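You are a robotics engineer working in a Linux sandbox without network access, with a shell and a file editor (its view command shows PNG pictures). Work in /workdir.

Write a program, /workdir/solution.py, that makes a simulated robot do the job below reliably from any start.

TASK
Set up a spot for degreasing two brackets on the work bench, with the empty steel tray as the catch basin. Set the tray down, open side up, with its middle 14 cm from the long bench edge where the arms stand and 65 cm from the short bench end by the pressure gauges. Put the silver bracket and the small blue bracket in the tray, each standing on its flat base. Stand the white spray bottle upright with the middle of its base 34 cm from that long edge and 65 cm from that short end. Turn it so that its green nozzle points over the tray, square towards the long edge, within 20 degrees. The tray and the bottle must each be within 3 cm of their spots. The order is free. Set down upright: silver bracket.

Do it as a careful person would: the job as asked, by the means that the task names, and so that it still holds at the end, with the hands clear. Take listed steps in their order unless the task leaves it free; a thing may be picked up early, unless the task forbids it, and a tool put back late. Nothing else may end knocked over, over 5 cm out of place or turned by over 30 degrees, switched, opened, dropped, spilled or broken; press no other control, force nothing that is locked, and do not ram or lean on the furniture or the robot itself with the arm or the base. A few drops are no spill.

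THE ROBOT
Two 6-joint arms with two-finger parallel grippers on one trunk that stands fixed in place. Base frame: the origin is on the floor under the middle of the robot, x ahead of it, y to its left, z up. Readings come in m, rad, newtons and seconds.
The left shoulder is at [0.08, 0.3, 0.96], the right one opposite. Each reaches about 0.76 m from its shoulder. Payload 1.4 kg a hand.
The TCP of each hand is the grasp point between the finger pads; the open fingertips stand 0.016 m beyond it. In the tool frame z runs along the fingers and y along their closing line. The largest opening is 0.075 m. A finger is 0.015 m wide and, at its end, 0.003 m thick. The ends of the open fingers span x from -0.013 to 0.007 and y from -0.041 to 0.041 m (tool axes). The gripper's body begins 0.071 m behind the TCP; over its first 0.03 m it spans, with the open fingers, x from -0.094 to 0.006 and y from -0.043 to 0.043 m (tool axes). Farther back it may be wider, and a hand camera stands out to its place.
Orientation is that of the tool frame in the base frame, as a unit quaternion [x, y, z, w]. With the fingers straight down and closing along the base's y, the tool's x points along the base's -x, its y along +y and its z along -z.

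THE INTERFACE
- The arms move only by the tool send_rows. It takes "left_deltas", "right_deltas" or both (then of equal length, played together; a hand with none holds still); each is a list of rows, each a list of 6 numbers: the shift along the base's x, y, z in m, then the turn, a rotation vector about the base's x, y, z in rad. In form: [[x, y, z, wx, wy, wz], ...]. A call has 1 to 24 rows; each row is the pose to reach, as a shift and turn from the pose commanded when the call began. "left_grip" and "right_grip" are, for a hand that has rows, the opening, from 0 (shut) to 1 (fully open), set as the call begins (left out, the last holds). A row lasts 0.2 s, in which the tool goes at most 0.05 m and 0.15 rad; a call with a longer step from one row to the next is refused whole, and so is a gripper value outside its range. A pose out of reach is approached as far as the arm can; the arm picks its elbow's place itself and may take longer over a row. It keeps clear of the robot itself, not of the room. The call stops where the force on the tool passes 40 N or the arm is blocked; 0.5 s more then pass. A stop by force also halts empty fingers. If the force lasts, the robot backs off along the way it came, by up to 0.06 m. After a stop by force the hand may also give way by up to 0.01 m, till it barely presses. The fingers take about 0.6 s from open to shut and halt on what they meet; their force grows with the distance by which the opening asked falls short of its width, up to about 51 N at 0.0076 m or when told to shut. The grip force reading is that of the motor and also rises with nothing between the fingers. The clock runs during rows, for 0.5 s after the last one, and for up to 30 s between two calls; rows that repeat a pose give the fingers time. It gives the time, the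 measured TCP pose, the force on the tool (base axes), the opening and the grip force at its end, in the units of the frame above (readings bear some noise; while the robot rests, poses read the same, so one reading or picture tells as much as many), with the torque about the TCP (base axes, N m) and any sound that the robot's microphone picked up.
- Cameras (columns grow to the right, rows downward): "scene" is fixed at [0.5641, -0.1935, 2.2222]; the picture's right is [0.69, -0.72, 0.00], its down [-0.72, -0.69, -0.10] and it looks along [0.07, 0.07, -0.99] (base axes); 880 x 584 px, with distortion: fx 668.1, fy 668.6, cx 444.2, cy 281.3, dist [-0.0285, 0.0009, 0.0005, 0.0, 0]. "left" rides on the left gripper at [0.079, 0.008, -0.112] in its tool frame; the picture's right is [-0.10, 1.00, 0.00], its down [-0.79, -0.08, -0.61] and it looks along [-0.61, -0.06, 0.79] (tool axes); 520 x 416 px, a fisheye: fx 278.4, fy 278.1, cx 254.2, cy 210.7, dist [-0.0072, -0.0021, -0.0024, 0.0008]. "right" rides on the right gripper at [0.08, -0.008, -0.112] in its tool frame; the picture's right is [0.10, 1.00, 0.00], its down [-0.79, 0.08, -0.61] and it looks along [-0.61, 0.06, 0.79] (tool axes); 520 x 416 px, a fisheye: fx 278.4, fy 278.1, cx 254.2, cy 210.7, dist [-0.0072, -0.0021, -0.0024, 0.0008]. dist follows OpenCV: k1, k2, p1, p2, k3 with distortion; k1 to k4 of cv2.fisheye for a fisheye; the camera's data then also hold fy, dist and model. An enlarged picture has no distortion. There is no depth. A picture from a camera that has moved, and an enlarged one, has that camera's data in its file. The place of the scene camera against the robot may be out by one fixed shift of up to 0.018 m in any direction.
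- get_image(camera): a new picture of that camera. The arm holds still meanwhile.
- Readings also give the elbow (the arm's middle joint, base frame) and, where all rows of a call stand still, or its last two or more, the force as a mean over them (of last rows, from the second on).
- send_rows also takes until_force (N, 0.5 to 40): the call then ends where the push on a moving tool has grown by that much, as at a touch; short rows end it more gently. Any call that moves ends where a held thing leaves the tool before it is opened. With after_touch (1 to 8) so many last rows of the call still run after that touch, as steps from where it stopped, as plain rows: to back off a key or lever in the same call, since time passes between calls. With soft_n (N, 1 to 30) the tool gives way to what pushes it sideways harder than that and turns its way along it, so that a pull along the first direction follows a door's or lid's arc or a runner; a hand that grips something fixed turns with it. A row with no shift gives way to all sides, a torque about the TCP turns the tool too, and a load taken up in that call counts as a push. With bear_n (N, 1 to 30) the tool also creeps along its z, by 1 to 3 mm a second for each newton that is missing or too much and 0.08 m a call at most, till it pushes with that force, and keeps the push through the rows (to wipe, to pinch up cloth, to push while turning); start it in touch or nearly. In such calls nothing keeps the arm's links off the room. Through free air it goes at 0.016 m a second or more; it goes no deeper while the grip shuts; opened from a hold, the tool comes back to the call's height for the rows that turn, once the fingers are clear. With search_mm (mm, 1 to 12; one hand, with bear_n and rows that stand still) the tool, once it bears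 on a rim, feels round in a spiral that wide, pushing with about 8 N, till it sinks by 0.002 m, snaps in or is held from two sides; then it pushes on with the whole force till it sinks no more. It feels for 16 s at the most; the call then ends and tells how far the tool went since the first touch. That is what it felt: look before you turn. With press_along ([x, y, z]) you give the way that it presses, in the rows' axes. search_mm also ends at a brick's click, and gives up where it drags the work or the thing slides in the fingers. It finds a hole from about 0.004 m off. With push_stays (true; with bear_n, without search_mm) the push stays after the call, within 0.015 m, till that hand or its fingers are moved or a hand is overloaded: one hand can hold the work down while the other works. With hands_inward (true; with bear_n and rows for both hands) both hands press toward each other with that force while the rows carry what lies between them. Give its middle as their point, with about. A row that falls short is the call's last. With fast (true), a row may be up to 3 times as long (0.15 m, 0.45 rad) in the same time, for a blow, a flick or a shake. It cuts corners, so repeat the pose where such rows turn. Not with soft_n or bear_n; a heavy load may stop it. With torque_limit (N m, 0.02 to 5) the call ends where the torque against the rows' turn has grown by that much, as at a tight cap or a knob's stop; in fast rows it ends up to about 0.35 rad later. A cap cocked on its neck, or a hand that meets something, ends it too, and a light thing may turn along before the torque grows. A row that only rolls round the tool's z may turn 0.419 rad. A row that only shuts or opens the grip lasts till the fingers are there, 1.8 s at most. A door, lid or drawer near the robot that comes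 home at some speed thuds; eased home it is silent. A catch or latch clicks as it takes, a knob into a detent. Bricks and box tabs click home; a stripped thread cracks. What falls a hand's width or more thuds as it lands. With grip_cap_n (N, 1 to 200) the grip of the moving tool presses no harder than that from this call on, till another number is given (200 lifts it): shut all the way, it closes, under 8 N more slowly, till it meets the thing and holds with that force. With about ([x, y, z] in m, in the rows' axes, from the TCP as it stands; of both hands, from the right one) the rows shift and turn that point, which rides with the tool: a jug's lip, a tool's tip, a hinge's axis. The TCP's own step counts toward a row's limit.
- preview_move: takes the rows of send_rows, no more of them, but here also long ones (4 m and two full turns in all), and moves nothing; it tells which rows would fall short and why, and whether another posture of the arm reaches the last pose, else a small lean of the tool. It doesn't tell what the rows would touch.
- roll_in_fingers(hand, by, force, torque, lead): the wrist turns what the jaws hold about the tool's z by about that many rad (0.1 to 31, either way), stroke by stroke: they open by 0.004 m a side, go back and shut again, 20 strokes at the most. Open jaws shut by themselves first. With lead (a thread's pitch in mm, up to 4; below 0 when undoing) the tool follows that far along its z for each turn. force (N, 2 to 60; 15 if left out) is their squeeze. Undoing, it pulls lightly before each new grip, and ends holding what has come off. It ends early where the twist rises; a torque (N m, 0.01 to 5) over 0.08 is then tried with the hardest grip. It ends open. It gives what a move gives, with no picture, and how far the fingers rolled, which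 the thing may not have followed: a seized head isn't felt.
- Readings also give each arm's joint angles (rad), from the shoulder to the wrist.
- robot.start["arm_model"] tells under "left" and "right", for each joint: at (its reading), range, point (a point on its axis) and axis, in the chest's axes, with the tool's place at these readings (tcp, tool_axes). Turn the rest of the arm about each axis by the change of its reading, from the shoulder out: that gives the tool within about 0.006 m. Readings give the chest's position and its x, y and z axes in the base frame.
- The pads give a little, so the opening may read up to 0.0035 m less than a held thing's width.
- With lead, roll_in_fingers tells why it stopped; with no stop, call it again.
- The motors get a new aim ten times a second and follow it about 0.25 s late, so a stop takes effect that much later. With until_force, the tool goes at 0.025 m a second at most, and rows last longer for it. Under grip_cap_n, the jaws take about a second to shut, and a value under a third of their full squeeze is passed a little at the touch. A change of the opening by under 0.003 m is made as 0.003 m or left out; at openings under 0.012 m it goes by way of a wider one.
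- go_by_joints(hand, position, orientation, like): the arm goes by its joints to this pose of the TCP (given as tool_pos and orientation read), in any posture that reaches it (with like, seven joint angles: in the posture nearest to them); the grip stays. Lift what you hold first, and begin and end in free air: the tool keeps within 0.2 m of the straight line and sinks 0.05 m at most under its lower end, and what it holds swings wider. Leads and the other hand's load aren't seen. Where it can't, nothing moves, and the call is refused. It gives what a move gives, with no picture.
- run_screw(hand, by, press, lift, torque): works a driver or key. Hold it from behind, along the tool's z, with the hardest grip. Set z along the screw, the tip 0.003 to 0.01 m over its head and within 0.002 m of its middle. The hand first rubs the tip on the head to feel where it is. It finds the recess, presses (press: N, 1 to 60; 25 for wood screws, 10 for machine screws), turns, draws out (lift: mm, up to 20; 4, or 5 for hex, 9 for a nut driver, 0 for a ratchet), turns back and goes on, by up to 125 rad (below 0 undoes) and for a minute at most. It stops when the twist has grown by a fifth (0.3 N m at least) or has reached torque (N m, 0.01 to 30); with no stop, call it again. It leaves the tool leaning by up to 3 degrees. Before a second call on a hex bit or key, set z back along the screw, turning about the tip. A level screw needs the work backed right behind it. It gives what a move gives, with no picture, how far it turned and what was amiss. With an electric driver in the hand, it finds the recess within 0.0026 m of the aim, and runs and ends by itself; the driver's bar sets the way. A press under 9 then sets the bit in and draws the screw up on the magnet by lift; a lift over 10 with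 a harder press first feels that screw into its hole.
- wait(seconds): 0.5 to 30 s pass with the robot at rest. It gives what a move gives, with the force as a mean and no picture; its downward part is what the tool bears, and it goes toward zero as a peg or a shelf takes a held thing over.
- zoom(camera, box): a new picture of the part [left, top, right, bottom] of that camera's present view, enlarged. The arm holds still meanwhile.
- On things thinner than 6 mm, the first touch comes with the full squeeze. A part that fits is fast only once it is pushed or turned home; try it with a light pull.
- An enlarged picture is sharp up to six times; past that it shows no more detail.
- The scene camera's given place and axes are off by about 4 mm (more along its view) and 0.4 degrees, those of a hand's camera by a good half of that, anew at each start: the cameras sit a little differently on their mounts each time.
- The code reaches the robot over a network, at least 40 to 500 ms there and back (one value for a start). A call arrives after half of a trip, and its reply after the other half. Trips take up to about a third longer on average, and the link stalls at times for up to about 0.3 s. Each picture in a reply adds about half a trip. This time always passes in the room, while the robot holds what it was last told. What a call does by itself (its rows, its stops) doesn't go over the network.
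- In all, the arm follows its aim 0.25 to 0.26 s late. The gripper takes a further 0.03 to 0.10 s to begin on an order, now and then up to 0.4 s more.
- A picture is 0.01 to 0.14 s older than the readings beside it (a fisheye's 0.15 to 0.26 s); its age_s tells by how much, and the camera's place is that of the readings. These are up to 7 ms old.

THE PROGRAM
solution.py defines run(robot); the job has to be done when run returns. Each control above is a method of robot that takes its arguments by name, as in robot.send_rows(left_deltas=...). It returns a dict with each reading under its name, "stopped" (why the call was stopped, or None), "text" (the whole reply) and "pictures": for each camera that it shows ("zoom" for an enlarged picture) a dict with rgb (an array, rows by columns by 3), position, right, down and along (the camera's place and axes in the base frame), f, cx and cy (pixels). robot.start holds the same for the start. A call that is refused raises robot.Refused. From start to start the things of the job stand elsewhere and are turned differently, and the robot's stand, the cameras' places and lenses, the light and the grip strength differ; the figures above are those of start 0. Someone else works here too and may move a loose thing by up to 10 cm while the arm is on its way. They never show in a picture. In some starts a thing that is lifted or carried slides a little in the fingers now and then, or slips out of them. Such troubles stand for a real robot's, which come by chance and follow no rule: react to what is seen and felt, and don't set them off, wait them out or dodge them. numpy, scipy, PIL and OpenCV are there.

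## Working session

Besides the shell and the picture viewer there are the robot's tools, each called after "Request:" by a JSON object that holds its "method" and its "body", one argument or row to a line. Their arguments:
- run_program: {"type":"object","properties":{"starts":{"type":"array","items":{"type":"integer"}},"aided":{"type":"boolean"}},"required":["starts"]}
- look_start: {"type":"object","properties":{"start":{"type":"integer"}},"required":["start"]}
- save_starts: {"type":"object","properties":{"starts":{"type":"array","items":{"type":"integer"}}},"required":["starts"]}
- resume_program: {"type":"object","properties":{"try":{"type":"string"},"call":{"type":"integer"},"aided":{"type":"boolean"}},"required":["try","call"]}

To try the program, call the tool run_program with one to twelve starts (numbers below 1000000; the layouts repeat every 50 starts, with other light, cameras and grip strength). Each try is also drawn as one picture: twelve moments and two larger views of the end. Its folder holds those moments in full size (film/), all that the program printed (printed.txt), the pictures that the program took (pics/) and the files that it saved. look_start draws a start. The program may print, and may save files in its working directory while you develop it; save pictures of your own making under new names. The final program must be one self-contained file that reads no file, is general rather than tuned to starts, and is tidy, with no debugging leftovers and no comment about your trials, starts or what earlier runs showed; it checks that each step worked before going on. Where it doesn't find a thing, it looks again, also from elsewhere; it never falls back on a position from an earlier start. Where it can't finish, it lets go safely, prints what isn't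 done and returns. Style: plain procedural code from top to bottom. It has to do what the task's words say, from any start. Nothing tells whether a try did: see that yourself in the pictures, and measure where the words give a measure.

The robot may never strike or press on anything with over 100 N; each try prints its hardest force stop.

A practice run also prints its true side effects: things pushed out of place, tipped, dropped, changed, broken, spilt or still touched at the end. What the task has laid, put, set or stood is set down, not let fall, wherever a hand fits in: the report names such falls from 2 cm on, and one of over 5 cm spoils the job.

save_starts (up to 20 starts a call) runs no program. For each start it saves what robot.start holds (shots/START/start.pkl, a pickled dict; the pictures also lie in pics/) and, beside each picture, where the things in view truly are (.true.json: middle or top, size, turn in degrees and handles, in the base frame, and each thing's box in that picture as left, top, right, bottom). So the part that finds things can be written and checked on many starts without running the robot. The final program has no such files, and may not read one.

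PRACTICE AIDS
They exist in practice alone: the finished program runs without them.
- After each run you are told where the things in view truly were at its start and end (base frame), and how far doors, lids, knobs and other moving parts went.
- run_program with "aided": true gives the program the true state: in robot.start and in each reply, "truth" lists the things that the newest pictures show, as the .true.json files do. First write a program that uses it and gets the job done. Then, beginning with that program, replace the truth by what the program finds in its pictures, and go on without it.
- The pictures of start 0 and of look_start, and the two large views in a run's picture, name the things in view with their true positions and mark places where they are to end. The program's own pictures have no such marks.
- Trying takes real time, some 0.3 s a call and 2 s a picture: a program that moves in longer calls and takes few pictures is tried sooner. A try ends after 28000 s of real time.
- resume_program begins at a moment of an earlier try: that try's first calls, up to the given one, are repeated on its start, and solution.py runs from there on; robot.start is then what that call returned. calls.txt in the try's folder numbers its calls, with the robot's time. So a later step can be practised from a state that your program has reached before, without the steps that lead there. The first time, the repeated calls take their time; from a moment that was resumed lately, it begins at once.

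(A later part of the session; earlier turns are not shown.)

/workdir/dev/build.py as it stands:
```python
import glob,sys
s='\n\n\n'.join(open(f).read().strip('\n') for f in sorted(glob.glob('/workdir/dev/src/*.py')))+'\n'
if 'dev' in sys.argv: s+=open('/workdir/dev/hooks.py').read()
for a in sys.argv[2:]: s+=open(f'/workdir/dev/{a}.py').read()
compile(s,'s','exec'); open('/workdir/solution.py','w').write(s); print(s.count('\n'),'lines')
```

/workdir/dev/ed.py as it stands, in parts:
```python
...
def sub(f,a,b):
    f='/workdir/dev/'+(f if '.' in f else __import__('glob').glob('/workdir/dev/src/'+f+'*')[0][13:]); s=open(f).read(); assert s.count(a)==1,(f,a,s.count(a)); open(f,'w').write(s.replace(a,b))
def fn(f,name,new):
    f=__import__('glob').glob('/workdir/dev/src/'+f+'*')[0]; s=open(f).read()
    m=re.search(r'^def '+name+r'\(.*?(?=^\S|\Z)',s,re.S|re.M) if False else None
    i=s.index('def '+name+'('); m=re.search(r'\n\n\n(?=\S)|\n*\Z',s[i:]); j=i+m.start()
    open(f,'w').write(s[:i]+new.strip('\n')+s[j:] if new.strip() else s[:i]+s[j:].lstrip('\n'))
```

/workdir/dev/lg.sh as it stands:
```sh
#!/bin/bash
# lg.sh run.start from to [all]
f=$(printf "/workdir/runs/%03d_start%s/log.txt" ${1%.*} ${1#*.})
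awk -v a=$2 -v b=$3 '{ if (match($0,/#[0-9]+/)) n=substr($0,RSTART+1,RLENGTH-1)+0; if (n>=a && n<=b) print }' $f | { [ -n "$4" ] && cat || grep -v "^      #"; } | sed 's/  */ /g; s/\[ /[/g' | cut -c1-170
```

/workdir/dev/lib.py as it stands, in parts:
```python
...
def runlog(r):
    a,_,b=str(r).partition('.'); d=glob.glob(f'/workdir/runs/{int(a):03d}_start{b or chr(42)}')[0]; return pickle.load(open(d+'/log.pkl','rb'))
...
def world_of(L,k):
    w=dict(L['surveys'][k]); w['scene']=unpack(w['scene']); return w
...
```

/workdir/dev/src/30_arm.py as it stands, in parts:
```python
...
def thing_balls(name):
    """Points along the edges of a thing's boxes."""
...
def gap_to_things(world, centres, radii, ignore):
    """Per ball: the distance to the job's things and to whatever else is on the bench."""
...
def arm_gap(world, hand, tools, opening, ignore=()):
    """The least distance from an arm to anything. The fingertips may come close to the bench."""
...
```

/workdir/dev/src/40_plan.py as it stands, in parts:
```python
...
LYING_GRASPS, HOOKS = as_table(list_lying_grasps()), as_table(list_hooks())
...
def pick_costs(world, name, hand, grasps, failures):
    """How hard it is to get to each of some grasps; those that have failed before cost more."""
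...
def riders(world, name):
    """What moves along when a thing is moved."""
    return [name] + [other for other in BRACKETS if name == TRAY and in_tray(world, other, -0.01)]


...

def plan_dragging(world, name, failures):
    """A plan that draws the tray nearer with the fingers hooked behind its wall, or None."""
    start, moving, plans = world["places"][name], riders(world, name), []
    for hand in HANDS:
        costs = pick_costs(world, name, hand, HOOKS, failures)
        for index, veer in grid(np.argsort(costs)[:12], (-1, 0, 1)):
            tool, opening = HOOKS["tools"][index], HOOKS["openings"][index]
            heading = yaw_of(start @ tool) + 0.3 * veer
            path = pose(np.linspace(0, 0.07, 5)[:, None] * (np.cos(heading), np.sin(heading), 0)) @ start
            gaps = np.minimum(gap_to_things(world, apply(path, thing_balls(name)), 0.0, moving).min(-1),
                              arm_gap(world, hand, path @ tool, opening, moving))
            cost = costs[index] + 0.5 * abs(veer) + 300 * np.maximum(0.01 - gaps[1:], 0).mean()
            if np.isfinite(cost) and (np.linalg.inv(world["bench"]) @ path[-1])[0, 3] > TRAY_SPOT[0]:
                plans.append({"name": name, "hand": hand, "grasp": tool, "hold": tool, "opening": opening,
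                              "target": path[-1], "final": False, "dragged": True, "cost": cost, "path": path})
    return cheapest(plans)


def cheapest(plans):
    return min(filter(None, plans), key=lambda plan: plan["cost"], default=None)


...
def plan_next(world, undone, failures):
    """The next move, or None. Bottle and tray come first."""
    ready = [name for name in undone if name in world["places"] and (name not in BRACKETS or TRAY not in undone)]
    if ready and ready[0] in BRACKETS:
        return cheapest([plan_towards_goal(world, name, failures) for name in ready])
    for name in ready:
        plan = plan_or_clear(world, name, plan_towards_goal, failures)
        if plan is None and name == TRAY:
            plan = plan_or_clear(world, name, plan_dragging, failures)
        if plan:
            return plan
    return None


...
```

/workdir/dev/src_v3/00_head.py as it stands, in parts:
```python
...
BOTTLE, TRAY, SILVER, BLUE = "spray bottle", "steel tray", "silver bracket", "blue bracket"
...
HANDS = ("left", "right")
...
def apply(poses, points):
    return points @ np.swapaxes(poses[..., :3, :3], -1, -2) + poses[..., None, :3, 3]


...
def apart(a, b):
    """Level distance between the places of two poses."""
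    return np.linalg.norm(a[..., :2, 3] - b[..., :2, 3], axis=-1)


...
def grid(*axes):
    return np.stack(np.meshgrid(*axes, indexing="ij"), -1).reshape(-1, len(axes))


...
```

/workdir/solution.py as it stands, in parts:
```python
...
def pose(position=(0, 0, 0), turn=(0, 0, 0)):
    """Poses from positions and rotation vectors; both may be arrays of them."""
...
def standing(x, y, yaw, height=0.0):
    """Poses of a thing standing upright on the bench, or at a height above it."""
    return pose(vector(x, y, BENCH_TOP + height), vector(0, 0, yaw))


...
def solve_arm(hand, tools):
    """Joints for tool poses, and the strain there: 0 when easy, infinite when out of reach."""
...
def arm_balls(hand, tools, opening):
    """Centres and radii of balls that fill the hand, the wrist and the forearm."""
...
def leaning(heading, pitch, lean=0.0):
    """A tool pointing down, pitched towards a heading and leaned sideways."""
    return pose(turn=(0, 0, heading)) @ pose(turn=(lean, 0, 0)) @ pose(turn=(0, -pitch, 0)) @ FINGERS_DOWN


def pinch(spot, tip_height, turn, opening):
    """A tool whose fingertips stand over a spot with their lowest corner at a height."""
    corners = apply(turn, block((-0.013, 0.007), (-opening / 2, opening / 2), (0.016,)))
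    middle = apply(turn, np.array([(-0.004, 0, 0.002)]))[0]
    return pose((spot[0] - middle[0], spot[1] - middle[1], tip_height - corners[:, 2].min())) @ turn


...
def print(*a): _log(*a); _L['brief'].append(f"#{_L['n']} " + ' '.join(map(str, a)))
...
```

```bash
cd /workdir/dev; ./lg.sh 25.58 0 64 all; ls /workdir/runs/025_start58/pics | head -50
```

```text
 #1 t174.4 l n2 d[0. 1. 0.] -> [248. 414. 1100.] F[1.5, -1.0, 2.9] w0.0749 
 #2 t175.6 r n2 d[2. 3. -9.] -> [247. -416. 1103.] F[0.4, 1.1, 2.8] w0.0749 
 survey #3
 fit0 #5 zoom spray q0.77 at [0.657 -0.1 0.9 ] d[-1 -1 0] tilt[-0. 0.] err [-14 -1 0] -0deg 0.6s
 fit1 #6 zoom steel q0.35 at [0.827 0.286 0.9 ] d[8 -3 0] tilt[-0. -0.] err [25 -49 0] 90deg 0.5s
 fit2 #7 zoom steel q0.46 at [0.789 0.327 0.9 ] d[-5 -3 0] tilt[-0. 0.] err [-13 -8 0] -0deg 0.6s
 fit3 #8 zoom steel q0.36 at [0.826 0.262 0.9 ] d[6 0 0] tilt[0. 0.] err [24 -73 0] -70deg 0.6s
 fit4 #9 zoom steel q0.43 at [0.692 0.64 0.9 ] d[2 9 0] tilt[-0. 0.] err [-110 305 0] -3deg 0.7s
 fit5 #10 zoom blue b q0.88 at [0.376 0.201 0.9 ] d[-2 -1 0] tilt[-0. -0.] err [-12 -3 0] -0deg 0.9s
 fit6 #11 zoom silver q0.72 at [0.468 0.36 0.9 ] d[0 -2 0] tilt[0. -0.] err [-13 -5 0] -0deg 0.8s
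 view_of #11
 #13 t191.4 l n13 d[93. -21. -2.] -> [340. 392. 1098.] F[-1.5, 2.0, -1.7] w0.0749 
 #14 t194.8 l n13 d[83. -134. 13.] -> [424. 259. 1112.] F[2.1, -0.5, 3.2] w0.0749 
 #15 t196.4 l n4 d[0. 0. 0.] -> [424. 259. 1112.] F[0.2, 1.1, 1.5] w0.0749 
LOOKOUT left
 fit7 #17 zoom steel q0.61 at [0.786 0.333 0.9 ] d[-1 -6 0] tilt[0. 0.] err [-16 -2 0] 0deg 0.5s
 fit8 #18 zoom steel q0.60 at [0.785 0.334 0.9 ] d[13 2 0] tilt[0. 0.] err [-17 -1 0] 1deg 0.5s
 fit9 #19 zoom steel q0.45 at [0.786 0.297 0.9 ] d[0 28 0] tilt[0. 0.] err [-16 -38 0] -1deg 0.5s
 #20 t203.7 l n13 d[-84. 136. -14.] -> [342. 395. 1094.] F[2.2, -0.6, 0.9] w0.0749 
 #21 t207.2 l n13 d[-94. 19. 5.] -> [248. 415. 1099.] F[0.2, 2.2, 1.2] w0.0749 
spot [-0. 5.]
steel l DRAG c3 p57 h0
PLAN to [0.716 0.331] 91 0.8s
 home_in #21
 #22 t211.5 l n13 d[413. -82. -110.] -> [656. 336. 995.] F[-11.1, -0.7, -2.6] w0.0165 
 fit10 #23 hand steel q0.63 at [0.798 0.33 0.893] d[13 -3 -7] tilt[0.1 1.5] err [-4 -5 -7] -1deg 2.4s
 calibrate #23
 misread [0.1 0.9 -0.2 -0.4 -1. -0.5] bench [0.327 -0.744]
 #24 t216.0 l n4 d[20. -3. -17.] -> [677. 330. 979.] F[-6.0, -0.6, -1.7] w0.0165 
 #25 t217.4 l n3 d[32. 3. -23.] -> [711. 332. 958.] F[-9.4, -0.6, -2.6] w0.0165 
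 fit11 #26 hand steel q0.63 at [0.797 0.339 0.904] d[1 3 4] tilt[1. 0.6] err [-5 4 4] -0deg 0.2s
 calibrate #26
 misread [0.1 0.4 0. 0.1 -1.2 -0.7] bench [0.331 -0.743]
 let_go #26
 #27 t220.0 l n5 d[-46. 0. 52.] -> [670. 330. 997.] F[1.7, 0.3, -0.2] w0.0165 
 #28 t223.4 l n13 d[-420. 78. 92.] -> [248. 412. 1098.] F[2.6, 0.0, 3.2] w0.0165 
 placed err [-74 2 0] 0deg
The steel tray wasn't set down as planned: it is out of reach.
 survey #28
 fit12 #30 zoom spray q0.76 at [0.67 -0.094 0.9 ] d[0 0 0] tilt[-0. 0.] err [-1 5 0] -0deg 0.6s
 fit13 #31 zoom steel q0.45 at [0.801 0.334 0.9 ] d[3 -4 0] tilt[-0. -0.] err [-1 -1 0] -0deg 0.4s
 fit14 #32 zoom steel q0.35 at [0.84 0.292 0.9 ] d[8 -3 0] tilt[-0. -0.] err [38 -43 0] 89deg 0.6s
 fit15 #33 zoom steel q0.37 at [0.84 0.267 0.9 ] d[6 0 0] tilt[0. 0.] err [38 -68 0] -70deg 0.5s
 fit16 #34 zoom steel q0.32 at [0.846 0.234 0.9 ] d[5 -2 0] tilt[-0. -0.] err [44 -101 0] -36deg 0.4s
 fit17 #35 zoom blue b q0.88 at [0.389 0.206 0.9 ] d[0 0 0] tilt[-0. -0.] err [1 2 0] -0deg 0.6s
 fit18 #36 zoom silver q0.73 at [0.481 0.366 0.9 ] d[0 0 0] tilt[0. -0.] err [0 1 0] 0deg 0.8s
 view_of #36
 #38 t236.5 l n11 d[110. -5. -5.] -> [355. 406. 1089.] F[-2.5, -4.4, -3.4] w0.0749 
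 #39 t239.3 l n10 d[89. 51. -22.] -> [442. 454. 1070.] F[-1.8, -3.4, -1.1] w0.0749 
 #40 t240.9 l n4 d[0. 0. 0.] -> [442. 454. 1070.] F[-1.9, -3.6, -1.7] w0.0749 
LOOKOUT left
 fit19 #42 zoom steel q0.59 at [0.807 0.339 0.9 ] d[9 0 0] tilt[-0. -0.] err [5 4 0] 1deg 0.4s
 fit20 #43 zoom steel q0.57 at [0.807 0.34 0.9 ] d[-14 3 0] tilt[-0. -0.] err [5 5 0] 0deg 0.4s
 fit21 #44 zoom steel q0.45 at [0.647 0.656 0.9 ] d[-4 0 0] tilt[-0. -0.] err [-155 321 0] -7deg 0.3s
 fit22 #45 zoom steel q0.37 at [0.814 0.758 0.9 ] d[-5 3 0] tilt[-0. -0.] err [12 423 0] 2deg 0.4s
 #46 t248.2 l n11 d[-95. -50. 24.] -> [351. 407. 1094.] F[2.1, 2.1, 0.2] w0.0749 
 #47 t251.0 l n10 d[-101. 6. 4.] -> [249. 412. 1098.] F[0.4, 0.8, 0.1] w0.0749 
PLAN none ['steel tray', 'silver bracket', 'blue bracket']
PLAN none ['steel tray', 'silver bracket', 'blue bracket']
 survey #47
 fit23 #49 zoom spray q0.76 at [0.67 -0.094 0.9 ] d[0 0 0] tilt[-0. 0.] err [-1 5 0] -0deg 0.4s
 fit24 #50 zoom steel q0.43 at [0.802 0.325 0.9 ] d[-6 -14 0] tilt[-0. -0.] err [0 -10 0] -0deg 0.5s
 fit25 #51 zoom steel q0.34 at [0.84 0.292 0.9 ] d[8 -3 0] tilt[-0. -0.] err [38 -43 0] 90deg 0.5s
 fit26 #52 zoom steel q0.37 at [0.84 0.267 0.9 ] d[6 0 0] tilt[0. 0.] err [38 -68 0] -70deg 0.4s
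 fit27 #53 zoom blue b q0.88 at [0.389 0.206 0.9 ] d[0 0 0] tilt[-0. -0.] err [1 2 0] -0deg 0.6s
 fit28 #54 zoom silver q0.72 at [0.481 0.366 0.9 ] d[0 0 0] tilt[0. -0.] err [0 1 0] 0deg 0.7s
 view_of #54
 #56 t264.0 l n10 d[69. -58. -12.] -> [317. 356. 1085.] F[-1.4, -0.1, -3.0] w0.0749 
 #57 t266.6 l n9 d[56. -19. 12.] -> [372. 334. 1097.] F[-2.8, -1.9, -3.1] w0.0749 
 #58 t268.2 l n4 d[0. 0. 0.] -> [372. 334. 1097.] F[-1.6, -1.0, -1.7] w0.0749 
LOOKOUT left
 fit29 #60 zoom steel q0.59 at [0.8 0.336 0.9 ] d[-7 -2 0] tilt[-0. 0.] err [-2 1 0] 1deg 0.3s
 fit30 #61 zoom steel q0.59 at [0.8 0.336 0.9 ] d[10 -6 0] tilt[-0. 0.] err [-2 1 0] 1deg 0.3s
 fit31 #62 zoom steel q0.56 at [0.801 0.336 0.9 ] d[-39 -1 0] tilt[-0. 0.] err [-1 1 0] 1deg 0.4s
 #63 t274.3 l n10 d[-61. 24. -11.] -> [314. 358. 1088.] F[1.9, 0.5, 0.6] w0.0749 
 #64 t276.9 l n9 d[-64. 55. 11.] -> [248. 411. 1099.] F[2.1, -1.1, 2.2] w0.0749 
PLAN none ['steel tray', 'silver bracket', 'blue bracket']
PLAN none ['steel tray', 'silver bracket', 'blue bracket']
Not done: steel tray, silver bracket, blue bracket.
FAIL T547 B1 2deg [False, False] 
134_scene.json
134_scene.png
135_scene.json
135_scene.png
136_zoom.json
136_zoom.png
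137_zoom.json
137_zoom.png
138_zoom.json
138_zoom.png
139_zoom.json
139_zoom.png
140_zoom.json
140_zoom.png
141_zoom.json
141_zoom.png
142_zoom.json
142_zoom.png
143_left.json
143_left.png
148_left.json
148_left.png
149_zoom.json
149_zoom.png
151_zoom.json
151_zoom.png
152_zoom.json
152_zoom.png
157_left.json
157_left.png
160_left.json
160_left.png
164_scene.json
164_scene.png
165_zoom.json
165_zoom.png
166_zoom.json
166_zoom.png
167_zoom.json
167_zoom.png
168_zoom.json
168_zoom.png
169_zoom.json
169_zoom.png
170_zoom.json
170_zoom.png
171_zoom.json
171_zoom.png
172_left.json
172_left.png
```

View /workdir/runs/025_start58/film.png

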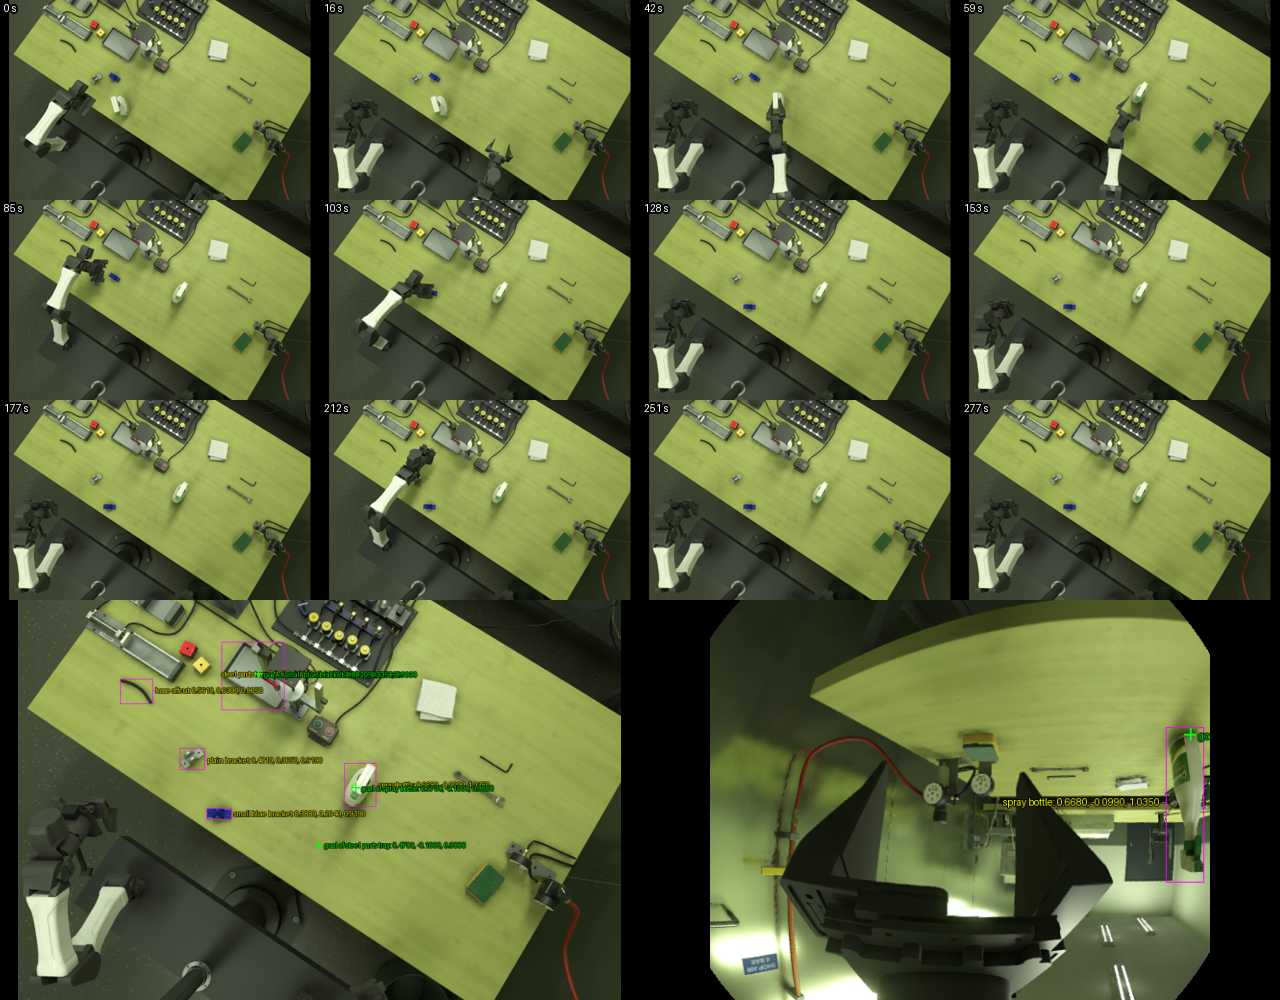

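```bash
cd /workdir/dev; cat lib.py | head -60; cat ed.py; cat > t_hk.py <<'E'
from lib import *
import solution as S
for pitch,roll,inset in [(44,0,.014),(50,0,.014),(54,0,.011),(57,0,.007),(56,90,.008),(56,-90,.008),(62,90,.008),(62,-90,.008),(66,90,.008),(60,45,.008)]:
    tool=S.pinch((0,0.0585-inset),0.027,S.leaning(-np.pi/2,np.radians(pitch))@S.pose(turn=(0,0,np.radians(roll))),0.016)
    xs=np.arange(.6,.95,.002); pl=S.standing(xs,.335,np.pi/2)
    j,c=S.solve_arm('left',pl@tool)
    ok=np.isfinite(c)
    cen,rad=S.arm_balls('left',pl[ok][-1]@tool,0.016)
    low=(cen[:,2]-rad-.9)
    print(pitch,roll,xs[ok].max().round(3),j[ok][-1].round(2),'low',low[18:].min().round(3),low.argmin())
E
python t_hk.py
```

```text
import glob
exec(''.join(open(f).read() for f in sorted(glob.glob('/workdir/dev/src/*.py'))))
import pickle, json, time, sys
np.set_printoptions(precision=3,suppress=True,linewidth=220)
TN={BOTTLE:'spray bottle',TRAY:'steel parts tray',SILVER:'plain bracket',BLUE:'small blue bracket'}
def load(i):
    s=pickle.load(open(f'/workdir/shots/{i}/start.pkl','rb')); T={}
    for c in ['left','right','scene']:
        for t in json.load(open(f'/workdir/shots/{i}/pics/000_{c}.true.json'))['things']: T[t['name']]=t
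    return s,T
def true_pose(T,n):
    t=T[TN[n]]; c=t['centre']; a=np.radians(t['yaw'])
    if n==BOTTLE: return standing(c[0]+.003*np.cos(a),c[1]+.003*np.sin(a),a+np.pi,c[2]-1.035)
    return standing(c[0],c[1],a,c[2]-.9-SHAPES[n]['height']/2)
def draw(view,items,k=1,box=None):
    im=view['rgb'][...,::-1].copy()
    if 'open' in view: im[view['open']==0]=im[view['open']==0]//2+np.array([40,0,40],np.uint8)
    im=cv2.resize(im,None,fx=k,fy=k,interpolation=cv2.INTER_CUBIC)
    for shape,place,col in items:
        p,_=visible_edges(shape,place,view)
        for u,v in project(view,apply(place,p)): cv2.circle(im,(int(((u+.5)*k-.5)*8),int(((v+.5)*k-.5)*8)),7,col,-1,cv2.LINE_AA,3)
    return im
def runlog(r):
    a,_,b=str(r).partition('.'); d=glob.glob(f'/workdir/runs/{int(a):03d}_start{b or chr(42)}')[0]; return pickle.load(open(d+'/log.pkl','rb'))
def unpack(v):
    v=dict(v); v['rgb']=cv2.imdecode(v['jpg'],1); o=cv2.imdecode(v['openpng'],0); v=analyse(v); v['open']=o; return v
def sheet(ims,cols,W,out='/workdir/dev/a.jpg'):
    ims=[cv2.resize(m,(W,int(m.shape[0]*W/m.shape[1])),interpolation=cv2.INTER_AREA) for m in ims]; rows=[]
    for i in range(0,len(ims),cols):
        r=ims[i:i+cols]; H=max(m.shape[0] for m in r)
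        rows.append(np.hstack([cv2.copyMakeBorder(m,0,H-m.shape[0],0,0,0) for m in r]+[np.zeros((H,W,3),np.uint8)]*(cols-len(r))))
    cv2.imwrite(out,np.vstack(rows),[1,92])
def world_of(L,k):
    w=dict(L['surveys'][k]); w['scene']=unpack(w['scene']); return w
def showmap(w,plan=None):
    im=np.zeros(w['clutter'][0][1].shape+(3,),np.uint8); im[w['clutter'][0][1]<=0]=(120,120,120); im[w['clutter'][1][1]<=0]=(60,60,200)
    top=from_above(w['scene'],w['scene']['rgb'],w['bench']@pose((-.1,-.1,0)),(im.shape[0]*.004-1e-6,im.shape[1]*.004-1e-6),.004)[...,::-1]
    im=np.where(im>0,im//2+top//2,top); im=cv2.resize(im,None,fx=3,fy=3,interpolation=0)
    def px(p): return ((apply(np.linalg.inv(w['bench']),p)[:,1::-1]/.004+25.5)*3).astype(np.int32)
    for n,p in w['places'].items():
        for part in SHAPES[n]['parts']: cv2.polylines(im,[cv2.convexHull(px(apply(p,part)))],True,(255,0,255))
    if plan: cv2.polylines(im,[px(plan['path'][:,:3,3])],False,(0,0,255))
    return im[:600][::-1,::-1].copy()
import re
def sub(f,a,b):
    f='/workdir/dev/'+(f if '.' in f else __import__('glob').glob('/workdir/dev/src/'+f+'*')[0][13:]); s=open(f).read(); assert s.count(a)==1,(f,a,s.count(a)); open(f,'w').write(s.replace(a,b))
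def fn(f,name,new):
    f=__import__('glob').glob('/workdir/dev/src/'+f+'*')[0]; s=open(f).read()
    m=re.search(r'^def '+name+r'\(.*?(?=^\S|\Z)',s,re.S|re.M) if False else None
    i=s.index('def '+name+'('); m=re.search(r'\n\n\n(?=\S)|\n*\Z',s[i:]); j=i+m.start()
    open(f,'w').write(s[:i]+new.strip('\n')+s[j:] if new.strip() else s[:i]+s[j:].lstrip('\n'))
44 0 0.74 [ 0.06  1.08  0.24  0.81 -0.04  0.05] low 0.052 4
50 0 0.766 [ 0.06  1.11  0.25  0.67 -0.05  0.04] low 0.038 4
54 0 0.786 [ 0.06  1.14  0.24  0.58 -0.05  0.04] low 0.028 4
57 0 0.802 [ 0.06  1.16  0.24  0.51 -0.05  0.03] low 0.02 53
56 90 0.83 [-0.01  1.22  0.25  0.46  0.01  1.57] low 0.034 0
56 -90 0.824 [ 0.13  1.2   0.28  0.45 -0.11 -1.5 ] low 0.034 1
62 90 0.848 [-0.01  1.27  0.24  0.31  0.01  1.57] low 0.03 0
62 -90 0.842 [ 0.13  1.25  0.28  0.3  -0.11 -1.51] low 0.03 1
66 90 0.858 [-0.01  1.3   0.25  0.21  0.01  1.57] low 0.027 0
60 45 0.822 [ 0.01  1.2   0.22  0.43 -0.01  0.79] low 0.036 4
```

```bash
cd /workdir/dev; python - <<'E'
from ed import *
fn('40','list_hooks','''
def list_hooks():
    """Places for the fingertips just over the inside of one of the tray's long walls. Rolled, the hand reaches farther."""
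    hooks = []
    for side, along, skew in grid((-1, 1), np.linspace(-0.07, 0.07, 5), np.radians((-30, -15, 0, 15, 30))):
        for pitch, roll in np.radians(((44, 0), (52, 0), (52, -90), (52, 90), (57, -90), (57, 90), (62, -90), (62, 90))):
            turn = leaning(skew - side * np.pi / 2, pitch) @ pose(turn=(0, 0, roll))
            tool = pinch((along, side * 0.046), 0.027, turn, 0.016)
            hooks.append((tool, tool, 0.016, 10 * abs(along) + 2 * abs(skew) + 8 * (pitch - 0.7) + 0.5 * abs(roll), False))
    return hooks
''')
E
python build.py dev
```

```text
1766 lines
```

Request:
{"method": "resume_program", "body": {
  "try": "024_start58",
  "call": 104,
  "aided": true
}}

```text
start 58: the program ran to its end; ended at 938 s after 454 calls; force stops 0; side effects: block was pushed out of place; picture: runs/026_start58/film.png
truly, at the start (base frame, m): steel parts tray middle [0.739, 0.359, 0.911], turned -90.0 degrees; work bench front top [0.46, 0.07, 0.9], turned -90.0 degrees; plain bracket middle [0.481, 0.365, 0.919], turned -18.0 degrees; parts tray top [0.739, 0.359, 0.903], turned -90.0 degrees; small blue bracket middle [0.55, 0.278, 0.919], turned -91.0 degrees; spray bottle middle [0.435, 0.131, 1.035], turned 50.0 degrees; work bench top [0.85, -0.28, 0.9], turned -90.0 degrees; spray bottle trigger middle [0.412, 0.103, 1.125], turned to -0.0 degrees (shut 0.0, open 20.0); sponge middle [0.64, -0.55, 0.916]; hose offcut middle [0.561, 0.63, 0.905], turned -90.0 degrees
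truly, at the end (base frame, m): steel parts tray middle [0.819, 0.525, 0.911], turned -97.0 degrees; work bench front top [0.46, 0.07, 0.9], turned -90.0 degrees; plain bracket middle [0.481, 0.365, 0.919], turned -18.0 degrees; parts tray top [0.819, 0.525, 0.903], turned -97.0 degrees; small blue bracket middle [0.388, 0.204, 0.919], turned -59.0 degrees; spray bottle middle [0.668, -0.099, 1.035], turned 2.0 degrees; work bench top [0.85, -0.28, 0.9], turned -90.0 degrees; hose offcut middle [0.561, 0.63, 0.905], turned -90.0 degrees
truly, parts that move: spray bottle trigger turns from 0 (shut) to 20 (open) degrees: -0 at the start, -0 to -0 on the way, -0 at the end; lift platen slides from 0 (shut) to 100 (open) mm: 100 at the start, 100 to 100 on the way, 100 at the end; air start button slides from 0 (shut) to 3 (open) mm: -0 at the start, -0 to -0 on the way, -0 at the end; air vent button slides from 0 (shut) to 3 (open) mm: -0 at the start, -0 to -0 on the way, -0 at the end; pusher slides from 0 (shut) to 112 (open) mm: 0 at the start, 0 to 0 on the way, 0 at the end; lift lever turns from -25 (shut) to 25 (open) degrees: 25 at the start, 25 to 25 on the way, 25 at the end; stacker lever turns from -25 (shut) to 25 (open) degrees: -25 at the start, -25 to -25 on the way, -25 at the end; clamp jaw slides from 0 (shut) to 58 (open) mm: 0 at the start, 0 to 0 on the way, 0 at the end
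#16 LOOKOUT left | #22 spot [-0.  5.] | #22 steel  l DRAG c8 p0 h0 | #48 steel  l DRAG c7 p0 h0 | #72 steel  l DRAG c10 p0 h0 | #97 steel  l DRAG c10 p0 h0 | #121 steel  l DRAG c10 p0 h0 | #137 The steel tray wasn't set down as planned: it didn't come along. | #144 steel  l DRAG c10 p0 h0 | #160 The steel tray wasn't set down as planned: it didn't come along. | #167 steel  l DRAG c9 p0 h0 | #188 steel  l DRAG c13 p0 h0 | #209 steel  l DRAG c17 p0 h0 | #225 The steel tray wasn't set down as planned: it didn't come along. | #230 steel  l DRAG c19 p0 h0 | #251 steel  l DRAG c14 p0 h0 | #270 steel  l DRAG c12 p0 h0 | #291 steel  l DRAG c16 p0 h0 | #310 steel  l DRAG c13 p0 h0 | #333 steel  l DRAG c12 p0 h0 | #352 steel  l DRAG c12 p0 h0 | #374 steel  l DRAG c14 p0 h0 | #393 steel  l DRAG c13 p0 h0 | #414 steel  l DRAG c13 p0 h0 | #433 steel  l DRAG c12 p0 h0 | #454 Not done: steel tray, silver bracket, blue bracket. | #454 FAIL T716 B1 2deg [False, False]
```

```bash
cd /workdir/dev; ./lg.sh 26.58 20 72 all | grep -v "zoom \(spray\|blue\|silver\)"; ./lg.sh 26.58 72 460 | grep "TRUE\|PLAN"
```

```text
 fit10 #20 zoom steel q0.43 at [0.786 0.296 0.9 ] d[0 27 0] tilt[-0. 0.] err [-16 -39 0] -0deg 0.4s
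 #21 t204.0 l n13 d[-83. 136. -14.] -> [343. 395. 1096.] F[1.1, -1.2, 0.2] w0.0749 
 #22 t207.5 l n13 d[-95. 19. 4.] -> [248. 414. 1098.] F[-0.4, -0.8, -4.2] w0.0749 
spot [-0. 5.]
steel l DRAG c8 p0 h0
PLAN to [0.804 0.401] 92 0.6s
 home_in #22
 #23 t211.0 l n10 d[212. 30. -6.] -> [456. 442. 1093.] F[-1.9, -0.6, -1.1] w0.0165 
 #24 t214.0 l n11 d[215. -109. -98.] -> [670. 335. 997.] F[-7.6, 0.8, -0.9] w0.0165 
 fit11 #25 hand steel q0.67 at [0.799 0.338 0.895] d[13 4 -5] tilt[-0.6 0.6] err [-3 3 -5] 0deg 1.4s
 calibrate #25
 misread [0.2 0.9 -0.2 -0.8 -0.4 -0.2] bench [0.326 -0.744]
 #26 t217.3 l n3 d[17. 5. -11.] -> [687. 338. 988.] F[-0.6, -0.4, -0.8] w0.0165 
 #27 t218.9 l n4 d[31. 3. -27.] -> [722. 342. 965.] F[-11.8, -1.4, -2.1] w0.0165 
 fit12 #28 hand steel q0.63 at [0.798 0.341 0.901] d[2 4 1] tilt[-0.9 0.7] err [-4 6 1] 0deg 0.1s
 calibrate #28
 misread [0.3 1. -0.2 -1.1 -0.8 -0.3] bench [0.326 -0.742]
 #29 t220.8 l n2 d[2. 4. -7.] -> [724. 346. 961.] F[1.7, 0.1, 1.4] w0.0165 
 #30 t222.2 l n3 d[14. 0. -12.] -> [737. 346. 946.] F[-14.4, -0.1, -1.5] w0.0165 
 #31 t223.7 l n3 d[14. 1. -9.] -> [751. 346. 937.] F[-8.9, 0.0, -0.3] w0.0165 
 drag #31
 #32 t225.9 l n7 d[-9. 12. -45.] -> [756. 351. 927.] F[-15.1, -1.1, 1.8] w0.0162 
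 #33 t227.5 l n4 d[8. 30. -1.] -> [765. 379. 926.] F[-9.8, -2.6, 3.6] w0.0162 
 TRUE #33 steel parts tray [0.809, 0.357, 0.911] yaw-92.0 tilt0 foot0.9 moved [7. 22. 0.] -3.0
 #34 t228.9 l n3 d[6. 20. -1.] -> [770. 401. 926.] F[-0.7, -2.3, 4.2] w0.0162 
 TRUE #34 steel parts tray [0.813, 0.376, 0.911] yaw-94.0 tilt0 foot0.9 moved [4. 19. 0.] -2.0
 #35 t230.9 l n6 d[11. -11. 56.] -> [768. 399. 931.] F[8.6, 0.7, -1.5] w0.0165 
 fit13 #36 zoom steel q0.40 at [0.805 0.377 0.9 ] d[11 37 0] tilt[-0. 0.] err [-7 1 0] -2deg 0.4s
 let_go #36
 #37 t233.7 l n5 d[-43. 1. 56.] -> [724. 400. 980.] F[9.0, 0.2, 2.2] w0.0165 
 #38 t236.5 l n10 d[-239. 69. 121.] -> [492. 471. 1114.] F[4.5, 1.2, 2.8] w0.0165 
 #39 t239.6 l n11 d[-238. -55. -17.] -> [252. 415. 1102.] F[0.9, -0.3, 3.9] w0.0165 
 placed err [0 31 0] 6deg
 survey #39
 fit15 #42 zoom steel q0.50 at [0.807 0.377 0.9 ] d[-5 -14 0] tilt[-0. 0.] err [-5 1 0] -1deg 0.5s
 fit16 #43 zoom steel q0.52 at [0.806 0.377 0.9 ] d[1 0 0] tilt[-0. 0.] err [-6 1 0] -0deg 0.5s
 fit17 #44 zoom steel q0.42 at [0.7 0.647 0.9 ] d[2 -1 0] tilt[-0. 0.] err [-112 271 0] 2deg 0.4s
 fit18 #45 zoom steel q0.36 at [0.838 0.235 0.9 ] d[1 -2 0] tilt[-0. 0.] err [26 -141 0] -26deg 0.6s
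 fit19 #46 zoom steel q0.50 at [0.806 0.377 0.9 ] d[-7 -30 0] tilt[-0. 0.] err [-6 1 0] -0deg 0.5s
steel l DRAG c7 p0 h0
PLAN to [0.811 0.447] 86 0.5s
 home_in #48
 #49 t253.3 l n11 d[235. 50. -16.] -> [478. 465. 1082.] F[-6.2, -2.4, -3.4] w0.0165 
 #50 t256.3 l n11 d[213. -75. -98.] -> [692. 394. 986.] F[-8.9, -0.6, -0.8] w0.0165 
 fit22 #51 hand steel q0.69 at [0.806 0.378 0.899] d[0 0 -1] tilt[-0.5 1.1] err [-6 2 -1] 0deg 0.2s
 calibrate #51
 misread [0.4 1.1 -0.2 -1.3 -0.9 -0.6] bench [0.325 -0.742]
 #52 t258.2 l n2 d[3. -1. -7.] -> [697. 391. 984.] F[-5.7, -0.3, 0.6] w0.0165 
 #53 t259.8 l n4 d[30. -0. -27.] -> [728. 391. 957.] F[-7.6, -0.7, -0.3] w0.0165 
 fit23 #54 hand steel q0.64 at [0.807 0.378 0.901] d[1 0 1] tilt[-0.6 0.9] err [-5 2 1] -0deg 0.1s
 calibrate #54
 misread [0.4 1.1 -0.3 -1.4 -1. -0.8] bench [0.325 -0.741]
 #55 t261.6 l n2 d[5. -0. -2.] -> [733. 390. 955.] F[-14.1, -1.4, -0.8] w0.0165 
 #56 t263.3 l n4 d[29. -2. -20.] -> [764. 389. 935.] F[-16.6, -1.9, -0.4] w0.0165 
 drag #56
 #57 t265.6 l n7 d[-11. 16. -49.] -> [764. 394. 929.] F[-7.5, -2.0, 3.4] w0.0162 
 #58 t267.2 l n4 d[2. 31. -1.] -> [770. 421. 929.] F[-6.0, -2.3, 3.5] w0.0162 
 TRUE #58 steel parts tray [0.817, 0.399, 0.911] yaw-97.0 tilt0 foot0.9 moved [4. 23. 0.] -3.0
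 #59 t268.6 l n3 d[2. 21. -0.] -> [772. 445. 928.] F[-9.6, -4.9, 3.5] w0.0162 
 TRUE #59 steel parts tray [0.816, 0.418, 0.911] yaw-97.0 tilt0 foot0.9 moved [-1. 19. 0.] 0.0
 #60 t270.8 l n7 d[17. -11. 62.] -> [773. 444. 940.] F[2.2, 0.6, 0.8] w0.0165 
 fit24 #61 zoom steel q0.49 at [0.809 0.419 0.9 ] d[3 41 0] tilt[0. 0.] err [-7 1 0] -2deg 0.4s
 let_go #61
 #62 t273.6 l n5 d[-47. 5. 51.] -> [728. 449. 985.] F[5.3, 1.0, -0.5] w0.0165 
 #63 t276.6 l n11 d[-250. 34. 117.] -> [481. 483. 1109.] F[5.7, 2.7, 3.1] w0.0165 
 #64 t279.4 l n10 d[-225. -67. -12.] -> [255. 417. 1100.] F[1.5, 1.0, 4.3] w0.0165 
 placed err [-5 30 0] 3deg
 survey #64
 fit26 #67 zoom steel q0.59 at [0.809 0.42 0.9 ] d[-8 -11 0] tilt[-0. 0.] err [-7 2 0] -0deg 0.4s
 fit27 #68 zoom steel q0.35 at [0.841 0.235 0.9 ] d[4 -2 0] tilt[0. -0.] err [25 -183 0] -28deg 1.2s
 fit28 #69 zoom steel q0.59 at [0.809 0.42 0.9 ] d[13 -5 0] tilt[-0. 0.] err [-7 2 0] -0deg 0.6s
 fit29 #70 zoom steel q0.57 at [0.81 0.42 0.9 ] d[-5 -34 0] tilt[-0. 0.] err [-6 2 0] -1deg 0.6s
steel l DRAG c10 p0 h0
PLAN to [0.838 0.484] 83 0.8s
 home_in #72
PLAN to [0.838 0.484] 83 0.8s
 TRUE #82 steel parts tray [0.816, 0.421, 0.911] yaw-98.0 tilt0 foot0.9 moved [0. 3. 0.] -1.0
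 TRUE #83 steel parts tray [0.816, 0.428, 0.911] yaw-98.0 tilt0 foot0.9 moved [0. 7. 0.] 0.0
PLAN to [0.838 0.493] 82 0.9s
 TRUE #107 steel parts tray [0.815, 0.434, 0.911] yaw-98.0 tilt0 foot0.9 moved [0. 6. 0.] 0.0
 TRUE #108 steel parts tray [0.815, 0.44, 0.911] yaw-99.0 tilt0 foot0.9 moved [0. 6. 0.] -1.0
 TRUE #109 steel parts tray [0.813, 0.439, 0.911] yaw-99.0 tilt0 foot0.9 moved [-2. -1. 0.] 0.0
PLAN to [0.837 0.502] 80 0.8s
 TRUE #131 steel parts tray [0.813, 0.441, 0.911] yaw-99.0 tilt0 foot0.9 moved [0. 2. 0.] 0.0
 TRUE #132 steel parts tray [0.813, 0.444, 0.911] yaw-100.0 tilt0 foot0.9 moved [0. 3. 0.] -1.0
PLAN to [0.839 0.506] 80 0.7s
 TRUE #155 steel parts tray [0.812, 0.446, 0.911] yaw-100.0 tilt0 foot0.9 moved [-1. 2. 0.] 0.0
PLAN to [0.822 0.515] 80 0.7s
 TRUE #177 steel parts tray [0.816, 0.471, 0.911] yaw-98.0 tilt0 foot0.9 moved [4. 25. 0.] 2.0
 TRUE #178 steel parts tray [0.817, 0.487, 0.911] yaw-98.0 tilt0 foot0.9 moved [1. 16. 0.] 0.0
PLAN to [0.803 0.558] 81 0.7s
 TRUE #198 steel parts tray [0.817, 0.512, 0.911] yaw-98.0 tilt0 foot0.9 moved [0. 25. 0.] 0.0
 TRUE #199 steel parts tray [0.816, 0.524, 0.911] yaw-99.0 tilt0 foot0.9 moved [-1. 12. 0.] -1.0
PLAN to [0.787 0.59 ] 81 0.9s
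PLAN to [0.768 0.579] 80 0.8s
 TRUE #240 steel parts tray [0.809, 0.522, 0.911] yaw-103.0 tilt0 foot0.9 moved [-6. -2. 0.] -4.0
 TRUE #241 steel parts tray [0.804, 0.521, 0.911] yaw-105.0 tilt0 foot0.9 moved [-5. -1. 0.] -2.0
PLAN to [0.798 0.45 ] 75 0.8s
 TRUE #259 steel parts tray [0.806, 0.521, 0.911] yaw-104.0 tilt0 foot0.9 moved [2. 0. 0.] 1.0
 TRUE #260 steel parts tray [0.803, 0.496, 0.911] yaw-102.0 tilt0 foot0.9 moved [-3. -25. 0.] 2.0
 TRUE #261 steel parts tray [0.801, 0.477, 0.911] yaw-100.0 tilt0 foot0.9 moved [-2. -19. 0.] 2.0
PLAN to [0.794 0.545] 80 0.7s
 TRUE #280 steel parts tray [0.804, 0.502, 0.911] yaw-103.0 tilt0 foot0.9 moved [2. 24. 0.] -3.0
 TRUE #281 steel parts tray [0.806, 0.52, 0.911] yaw-105.0 tilt0 foot0.9 moved [2. 18. 0.] -2.0
PLAN to [0.801 0.449] 75 0.7s
 TRUE #300 steel parts tray [0.804, 0.494, 0.911] yaw-102.0 tilt0 foot0.9 moved [-2. -27. 0.] 3.0
 TRUE #301 steel parts tray [0.801, 0.475, 0.911] yaw-99.0 tilt0 foot0.9 moved [-3. -19. 0.] 3.0
PLAN to [0.791 0.544] 82 0.8s
 TRUE #322 steel parts tray [0.802, 0.501, 0.911] yaw-103.0 tilt0 foot0.9 moved [1. 26. 0.] -4.0
 TRUE #323 steel parts tray [0.804, 0.52, 0.911] yaw-105.0 tilt0 foot0.9 moved [2. 19. 0.] -2.0
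PLAN to [0.799 0.451] 74 0.6s
 TRUE #342 steel parts tray [0.802, 0.494, 0.911] yaw-102.0 tilt0 foot0.9 moved [-2. -26. 0.] 3.0
 TRUE #343 steel parts tray [0.801, 0.476, 0.911] yaw-100.0 tilt0 foot0.9 moved [-1. -18. 0.] 2.0
PLAN to [0.794 0.547] 80 0.7s
 TRUE #363 steel parts tray [0.804, 0.501, 0.911] yaw-103.0 tilt0 foot0.9 moved [3. 26. 0.] -3.0
 TRUE #364 steel parts tray [0.805, 0.518, 0.911] yaw-106.0 tilt0 foot0.9 moved [1. 17. 0.] -3.0
PLAN to [0.8 0.45] 74 0.7s
 TRUE #383 steel parts tray [0.803, 0.492, 0.911] yaw-102.0 tilt0 foot0.9 moved [-3. -27. 0.] 3.0
 TRUE #384 steel parts tray [0.8, 0.474, 0.911] yaw-100.0 tilt0 foot0.9 moved [-3. -18. 0.] 2.0
PLAN to [0.812 0.545] 81 0.8s
 TRUE #403 steel parts tray [0.81, 0.503, 0.911] yaw-102.0 tilt0 foot0.9 moved [9. 28. 0.] -2.0
 TRUE #404 steel parts tray [0.811, 0.521, 0.911] yaw-102.0 tilt0 foot0.9 moved [1. 18. 0.] 0.0
 TRUE #405 steel parts tray [0.809, 0.521, 0.911] yaw-103.0 tilt0 foot0.9 moved [-2. 0. 0.] -1.0
PLAN to [0.81 0.453] 77 0.9s
 TRUE #422 steel parts tray [0.811, 0.521, 0.911] yaw-102.0 tilt0 foot0.9 moved [2. 0. 0.] 1.0
 TRUE #423 steel parts tray [0.809, 0.497, 0.911] yaw-100.0 tilt0 foot0.9 moved [-2. -24. 0.] 2.0
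 TRUE #424 steel parts tray [0.808, 0.478, 0.911] yaw-97.0 tilt0 foot0.9 moved [-1. -19. 0.] 3.0
PLAN to [0.819 0.55 ] 83 0.8s
 TRUE #443 steel parts tray [0.817, 0.506, 0.911] yaw-98.0 tilt0 foot0.9 moved [8. 28. 0.] -1.0
 TRUE #444 steel parts tray [0.819, 0.525, 0.911] yaw-97.0 tilt0 foot0.9 moved [2. 19. 0.] 1.0
```

View /workdir/runs/026_start58/film.png

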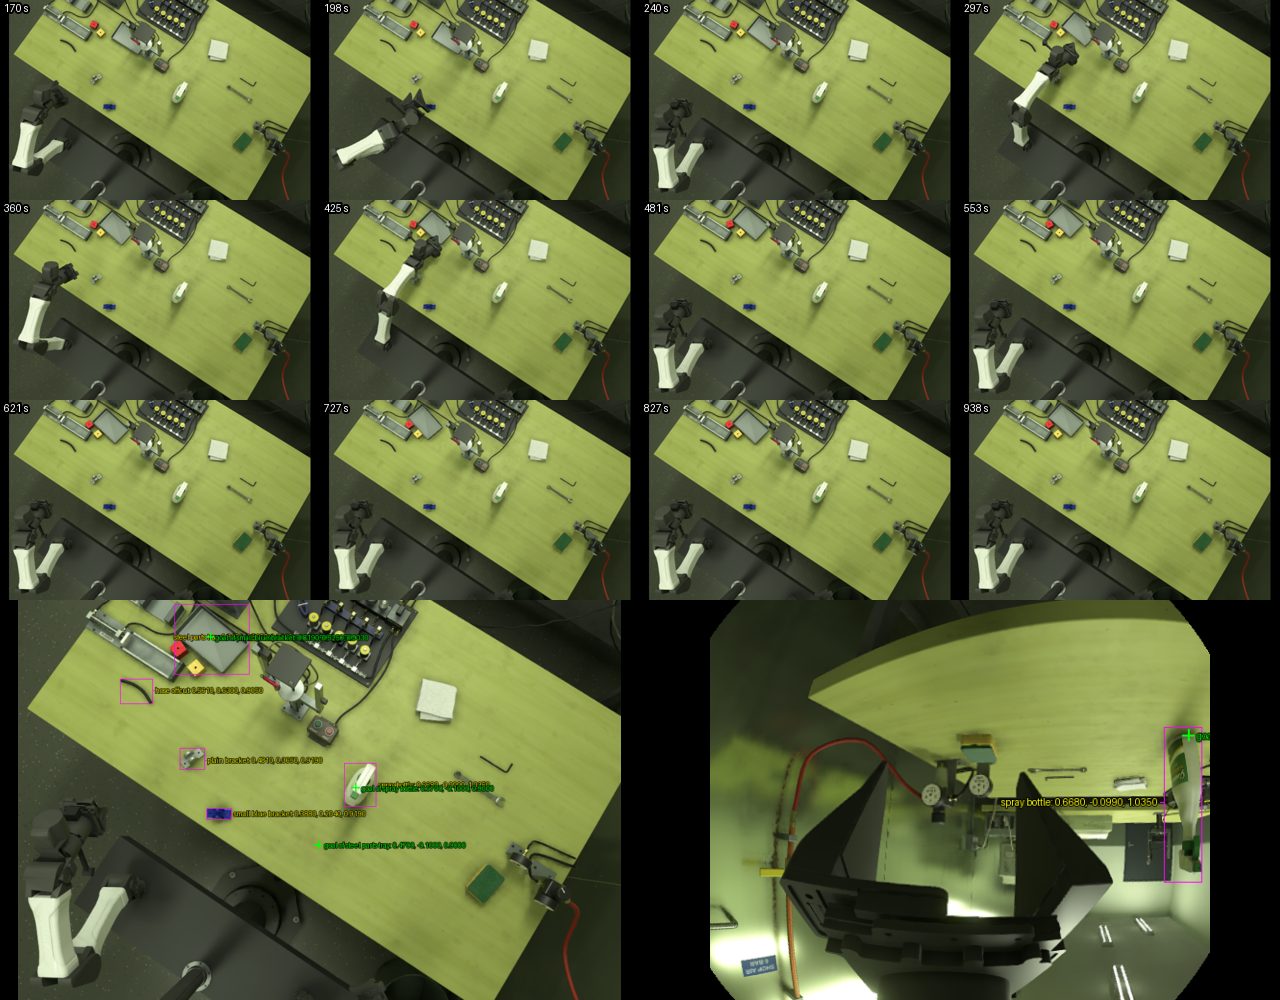

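```bash
cd /workdir/dev; python - <<'E'
from ed import *
fn('40','plan_dragging','''
def plan_dragging(world, name, failures):
    """A plan that draws the tray nearer with the fingers hooked behind its wall, or None."""
    start, moving, plans = world["places"][name], riders(world, name), []
    for hand in HANDS:
        costs = pick_costs(world, name, hand, HOOKS, failures)
        for index, veer in grid(np.argsort(costs)[:12], (-1, 0, 1)):
            tool, opening = HOOKS["tools"][index], HOOKS["openings"][index]
            heading = np.arctan2(*-(start @ tool)[1::-1, 2]) + 0.3 * veer
            path = pose(np.linspace(0, 0.1, 6)[:, None] * (np.cos(heading), np.sin(heading), 0)) @ start
            gaps = np.minimum(gap_to_things(world, apply(path, thing_balls(name)), 0.0, moving).min(-1),
                              arm_gap(world, hand, path @ tool, opening, moving))
            cost = costs[index] + 0.5 * abs(veer) + 300 * np.maximum(0.01 - gaps[1:], 0).mean()
            if np.isfinite(cost) and gaps.min() > min(gaps[0] - 0.004, 0) and gaps[-1] > 0:
                plans.append({"name": name, "hand": hand, "grasp": tool, "hold": tool, "opening": opening,
                              "target": path[-1], "final": False, "dragged": True, "cost": cost, "path": path})
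    return cheapest(plans)
''')
sub('40','''        if plan is None and name == TRAY:
''','''        if plan is None and name == TRAY and apart(world["places"][name], world["bench"] @ pose((0, 0, 0))) > 0:
''') if False else None
E
python - <<'E'
import os; os.chdir('/workdir/dev')
from lib import *
for r,k in (('26.58',0),('25.58',1),('26.58',1),('26.58',2)):
    L=runlog(r); w=world_of(L,k); p=plan_dragging(w,TRAY,[]); print(w['places'][TRAY][:2,3], p and (p['cost'],p['target'][:2,3],p['grasp'][:3,2]))
E
```

```text
[0.786 0.334] (np.float64(4.343007394512607), array([0.686, 0.331]), array([ 0.   , -0.788, -0.616]))
[0.807 0.339] (np.float64(5.472376988646253), array([0.707, 0.336]), array([ 0.   , -0.839, -0.545]))
[0.806 0.377] None
[0.809 0.42 ] None
```

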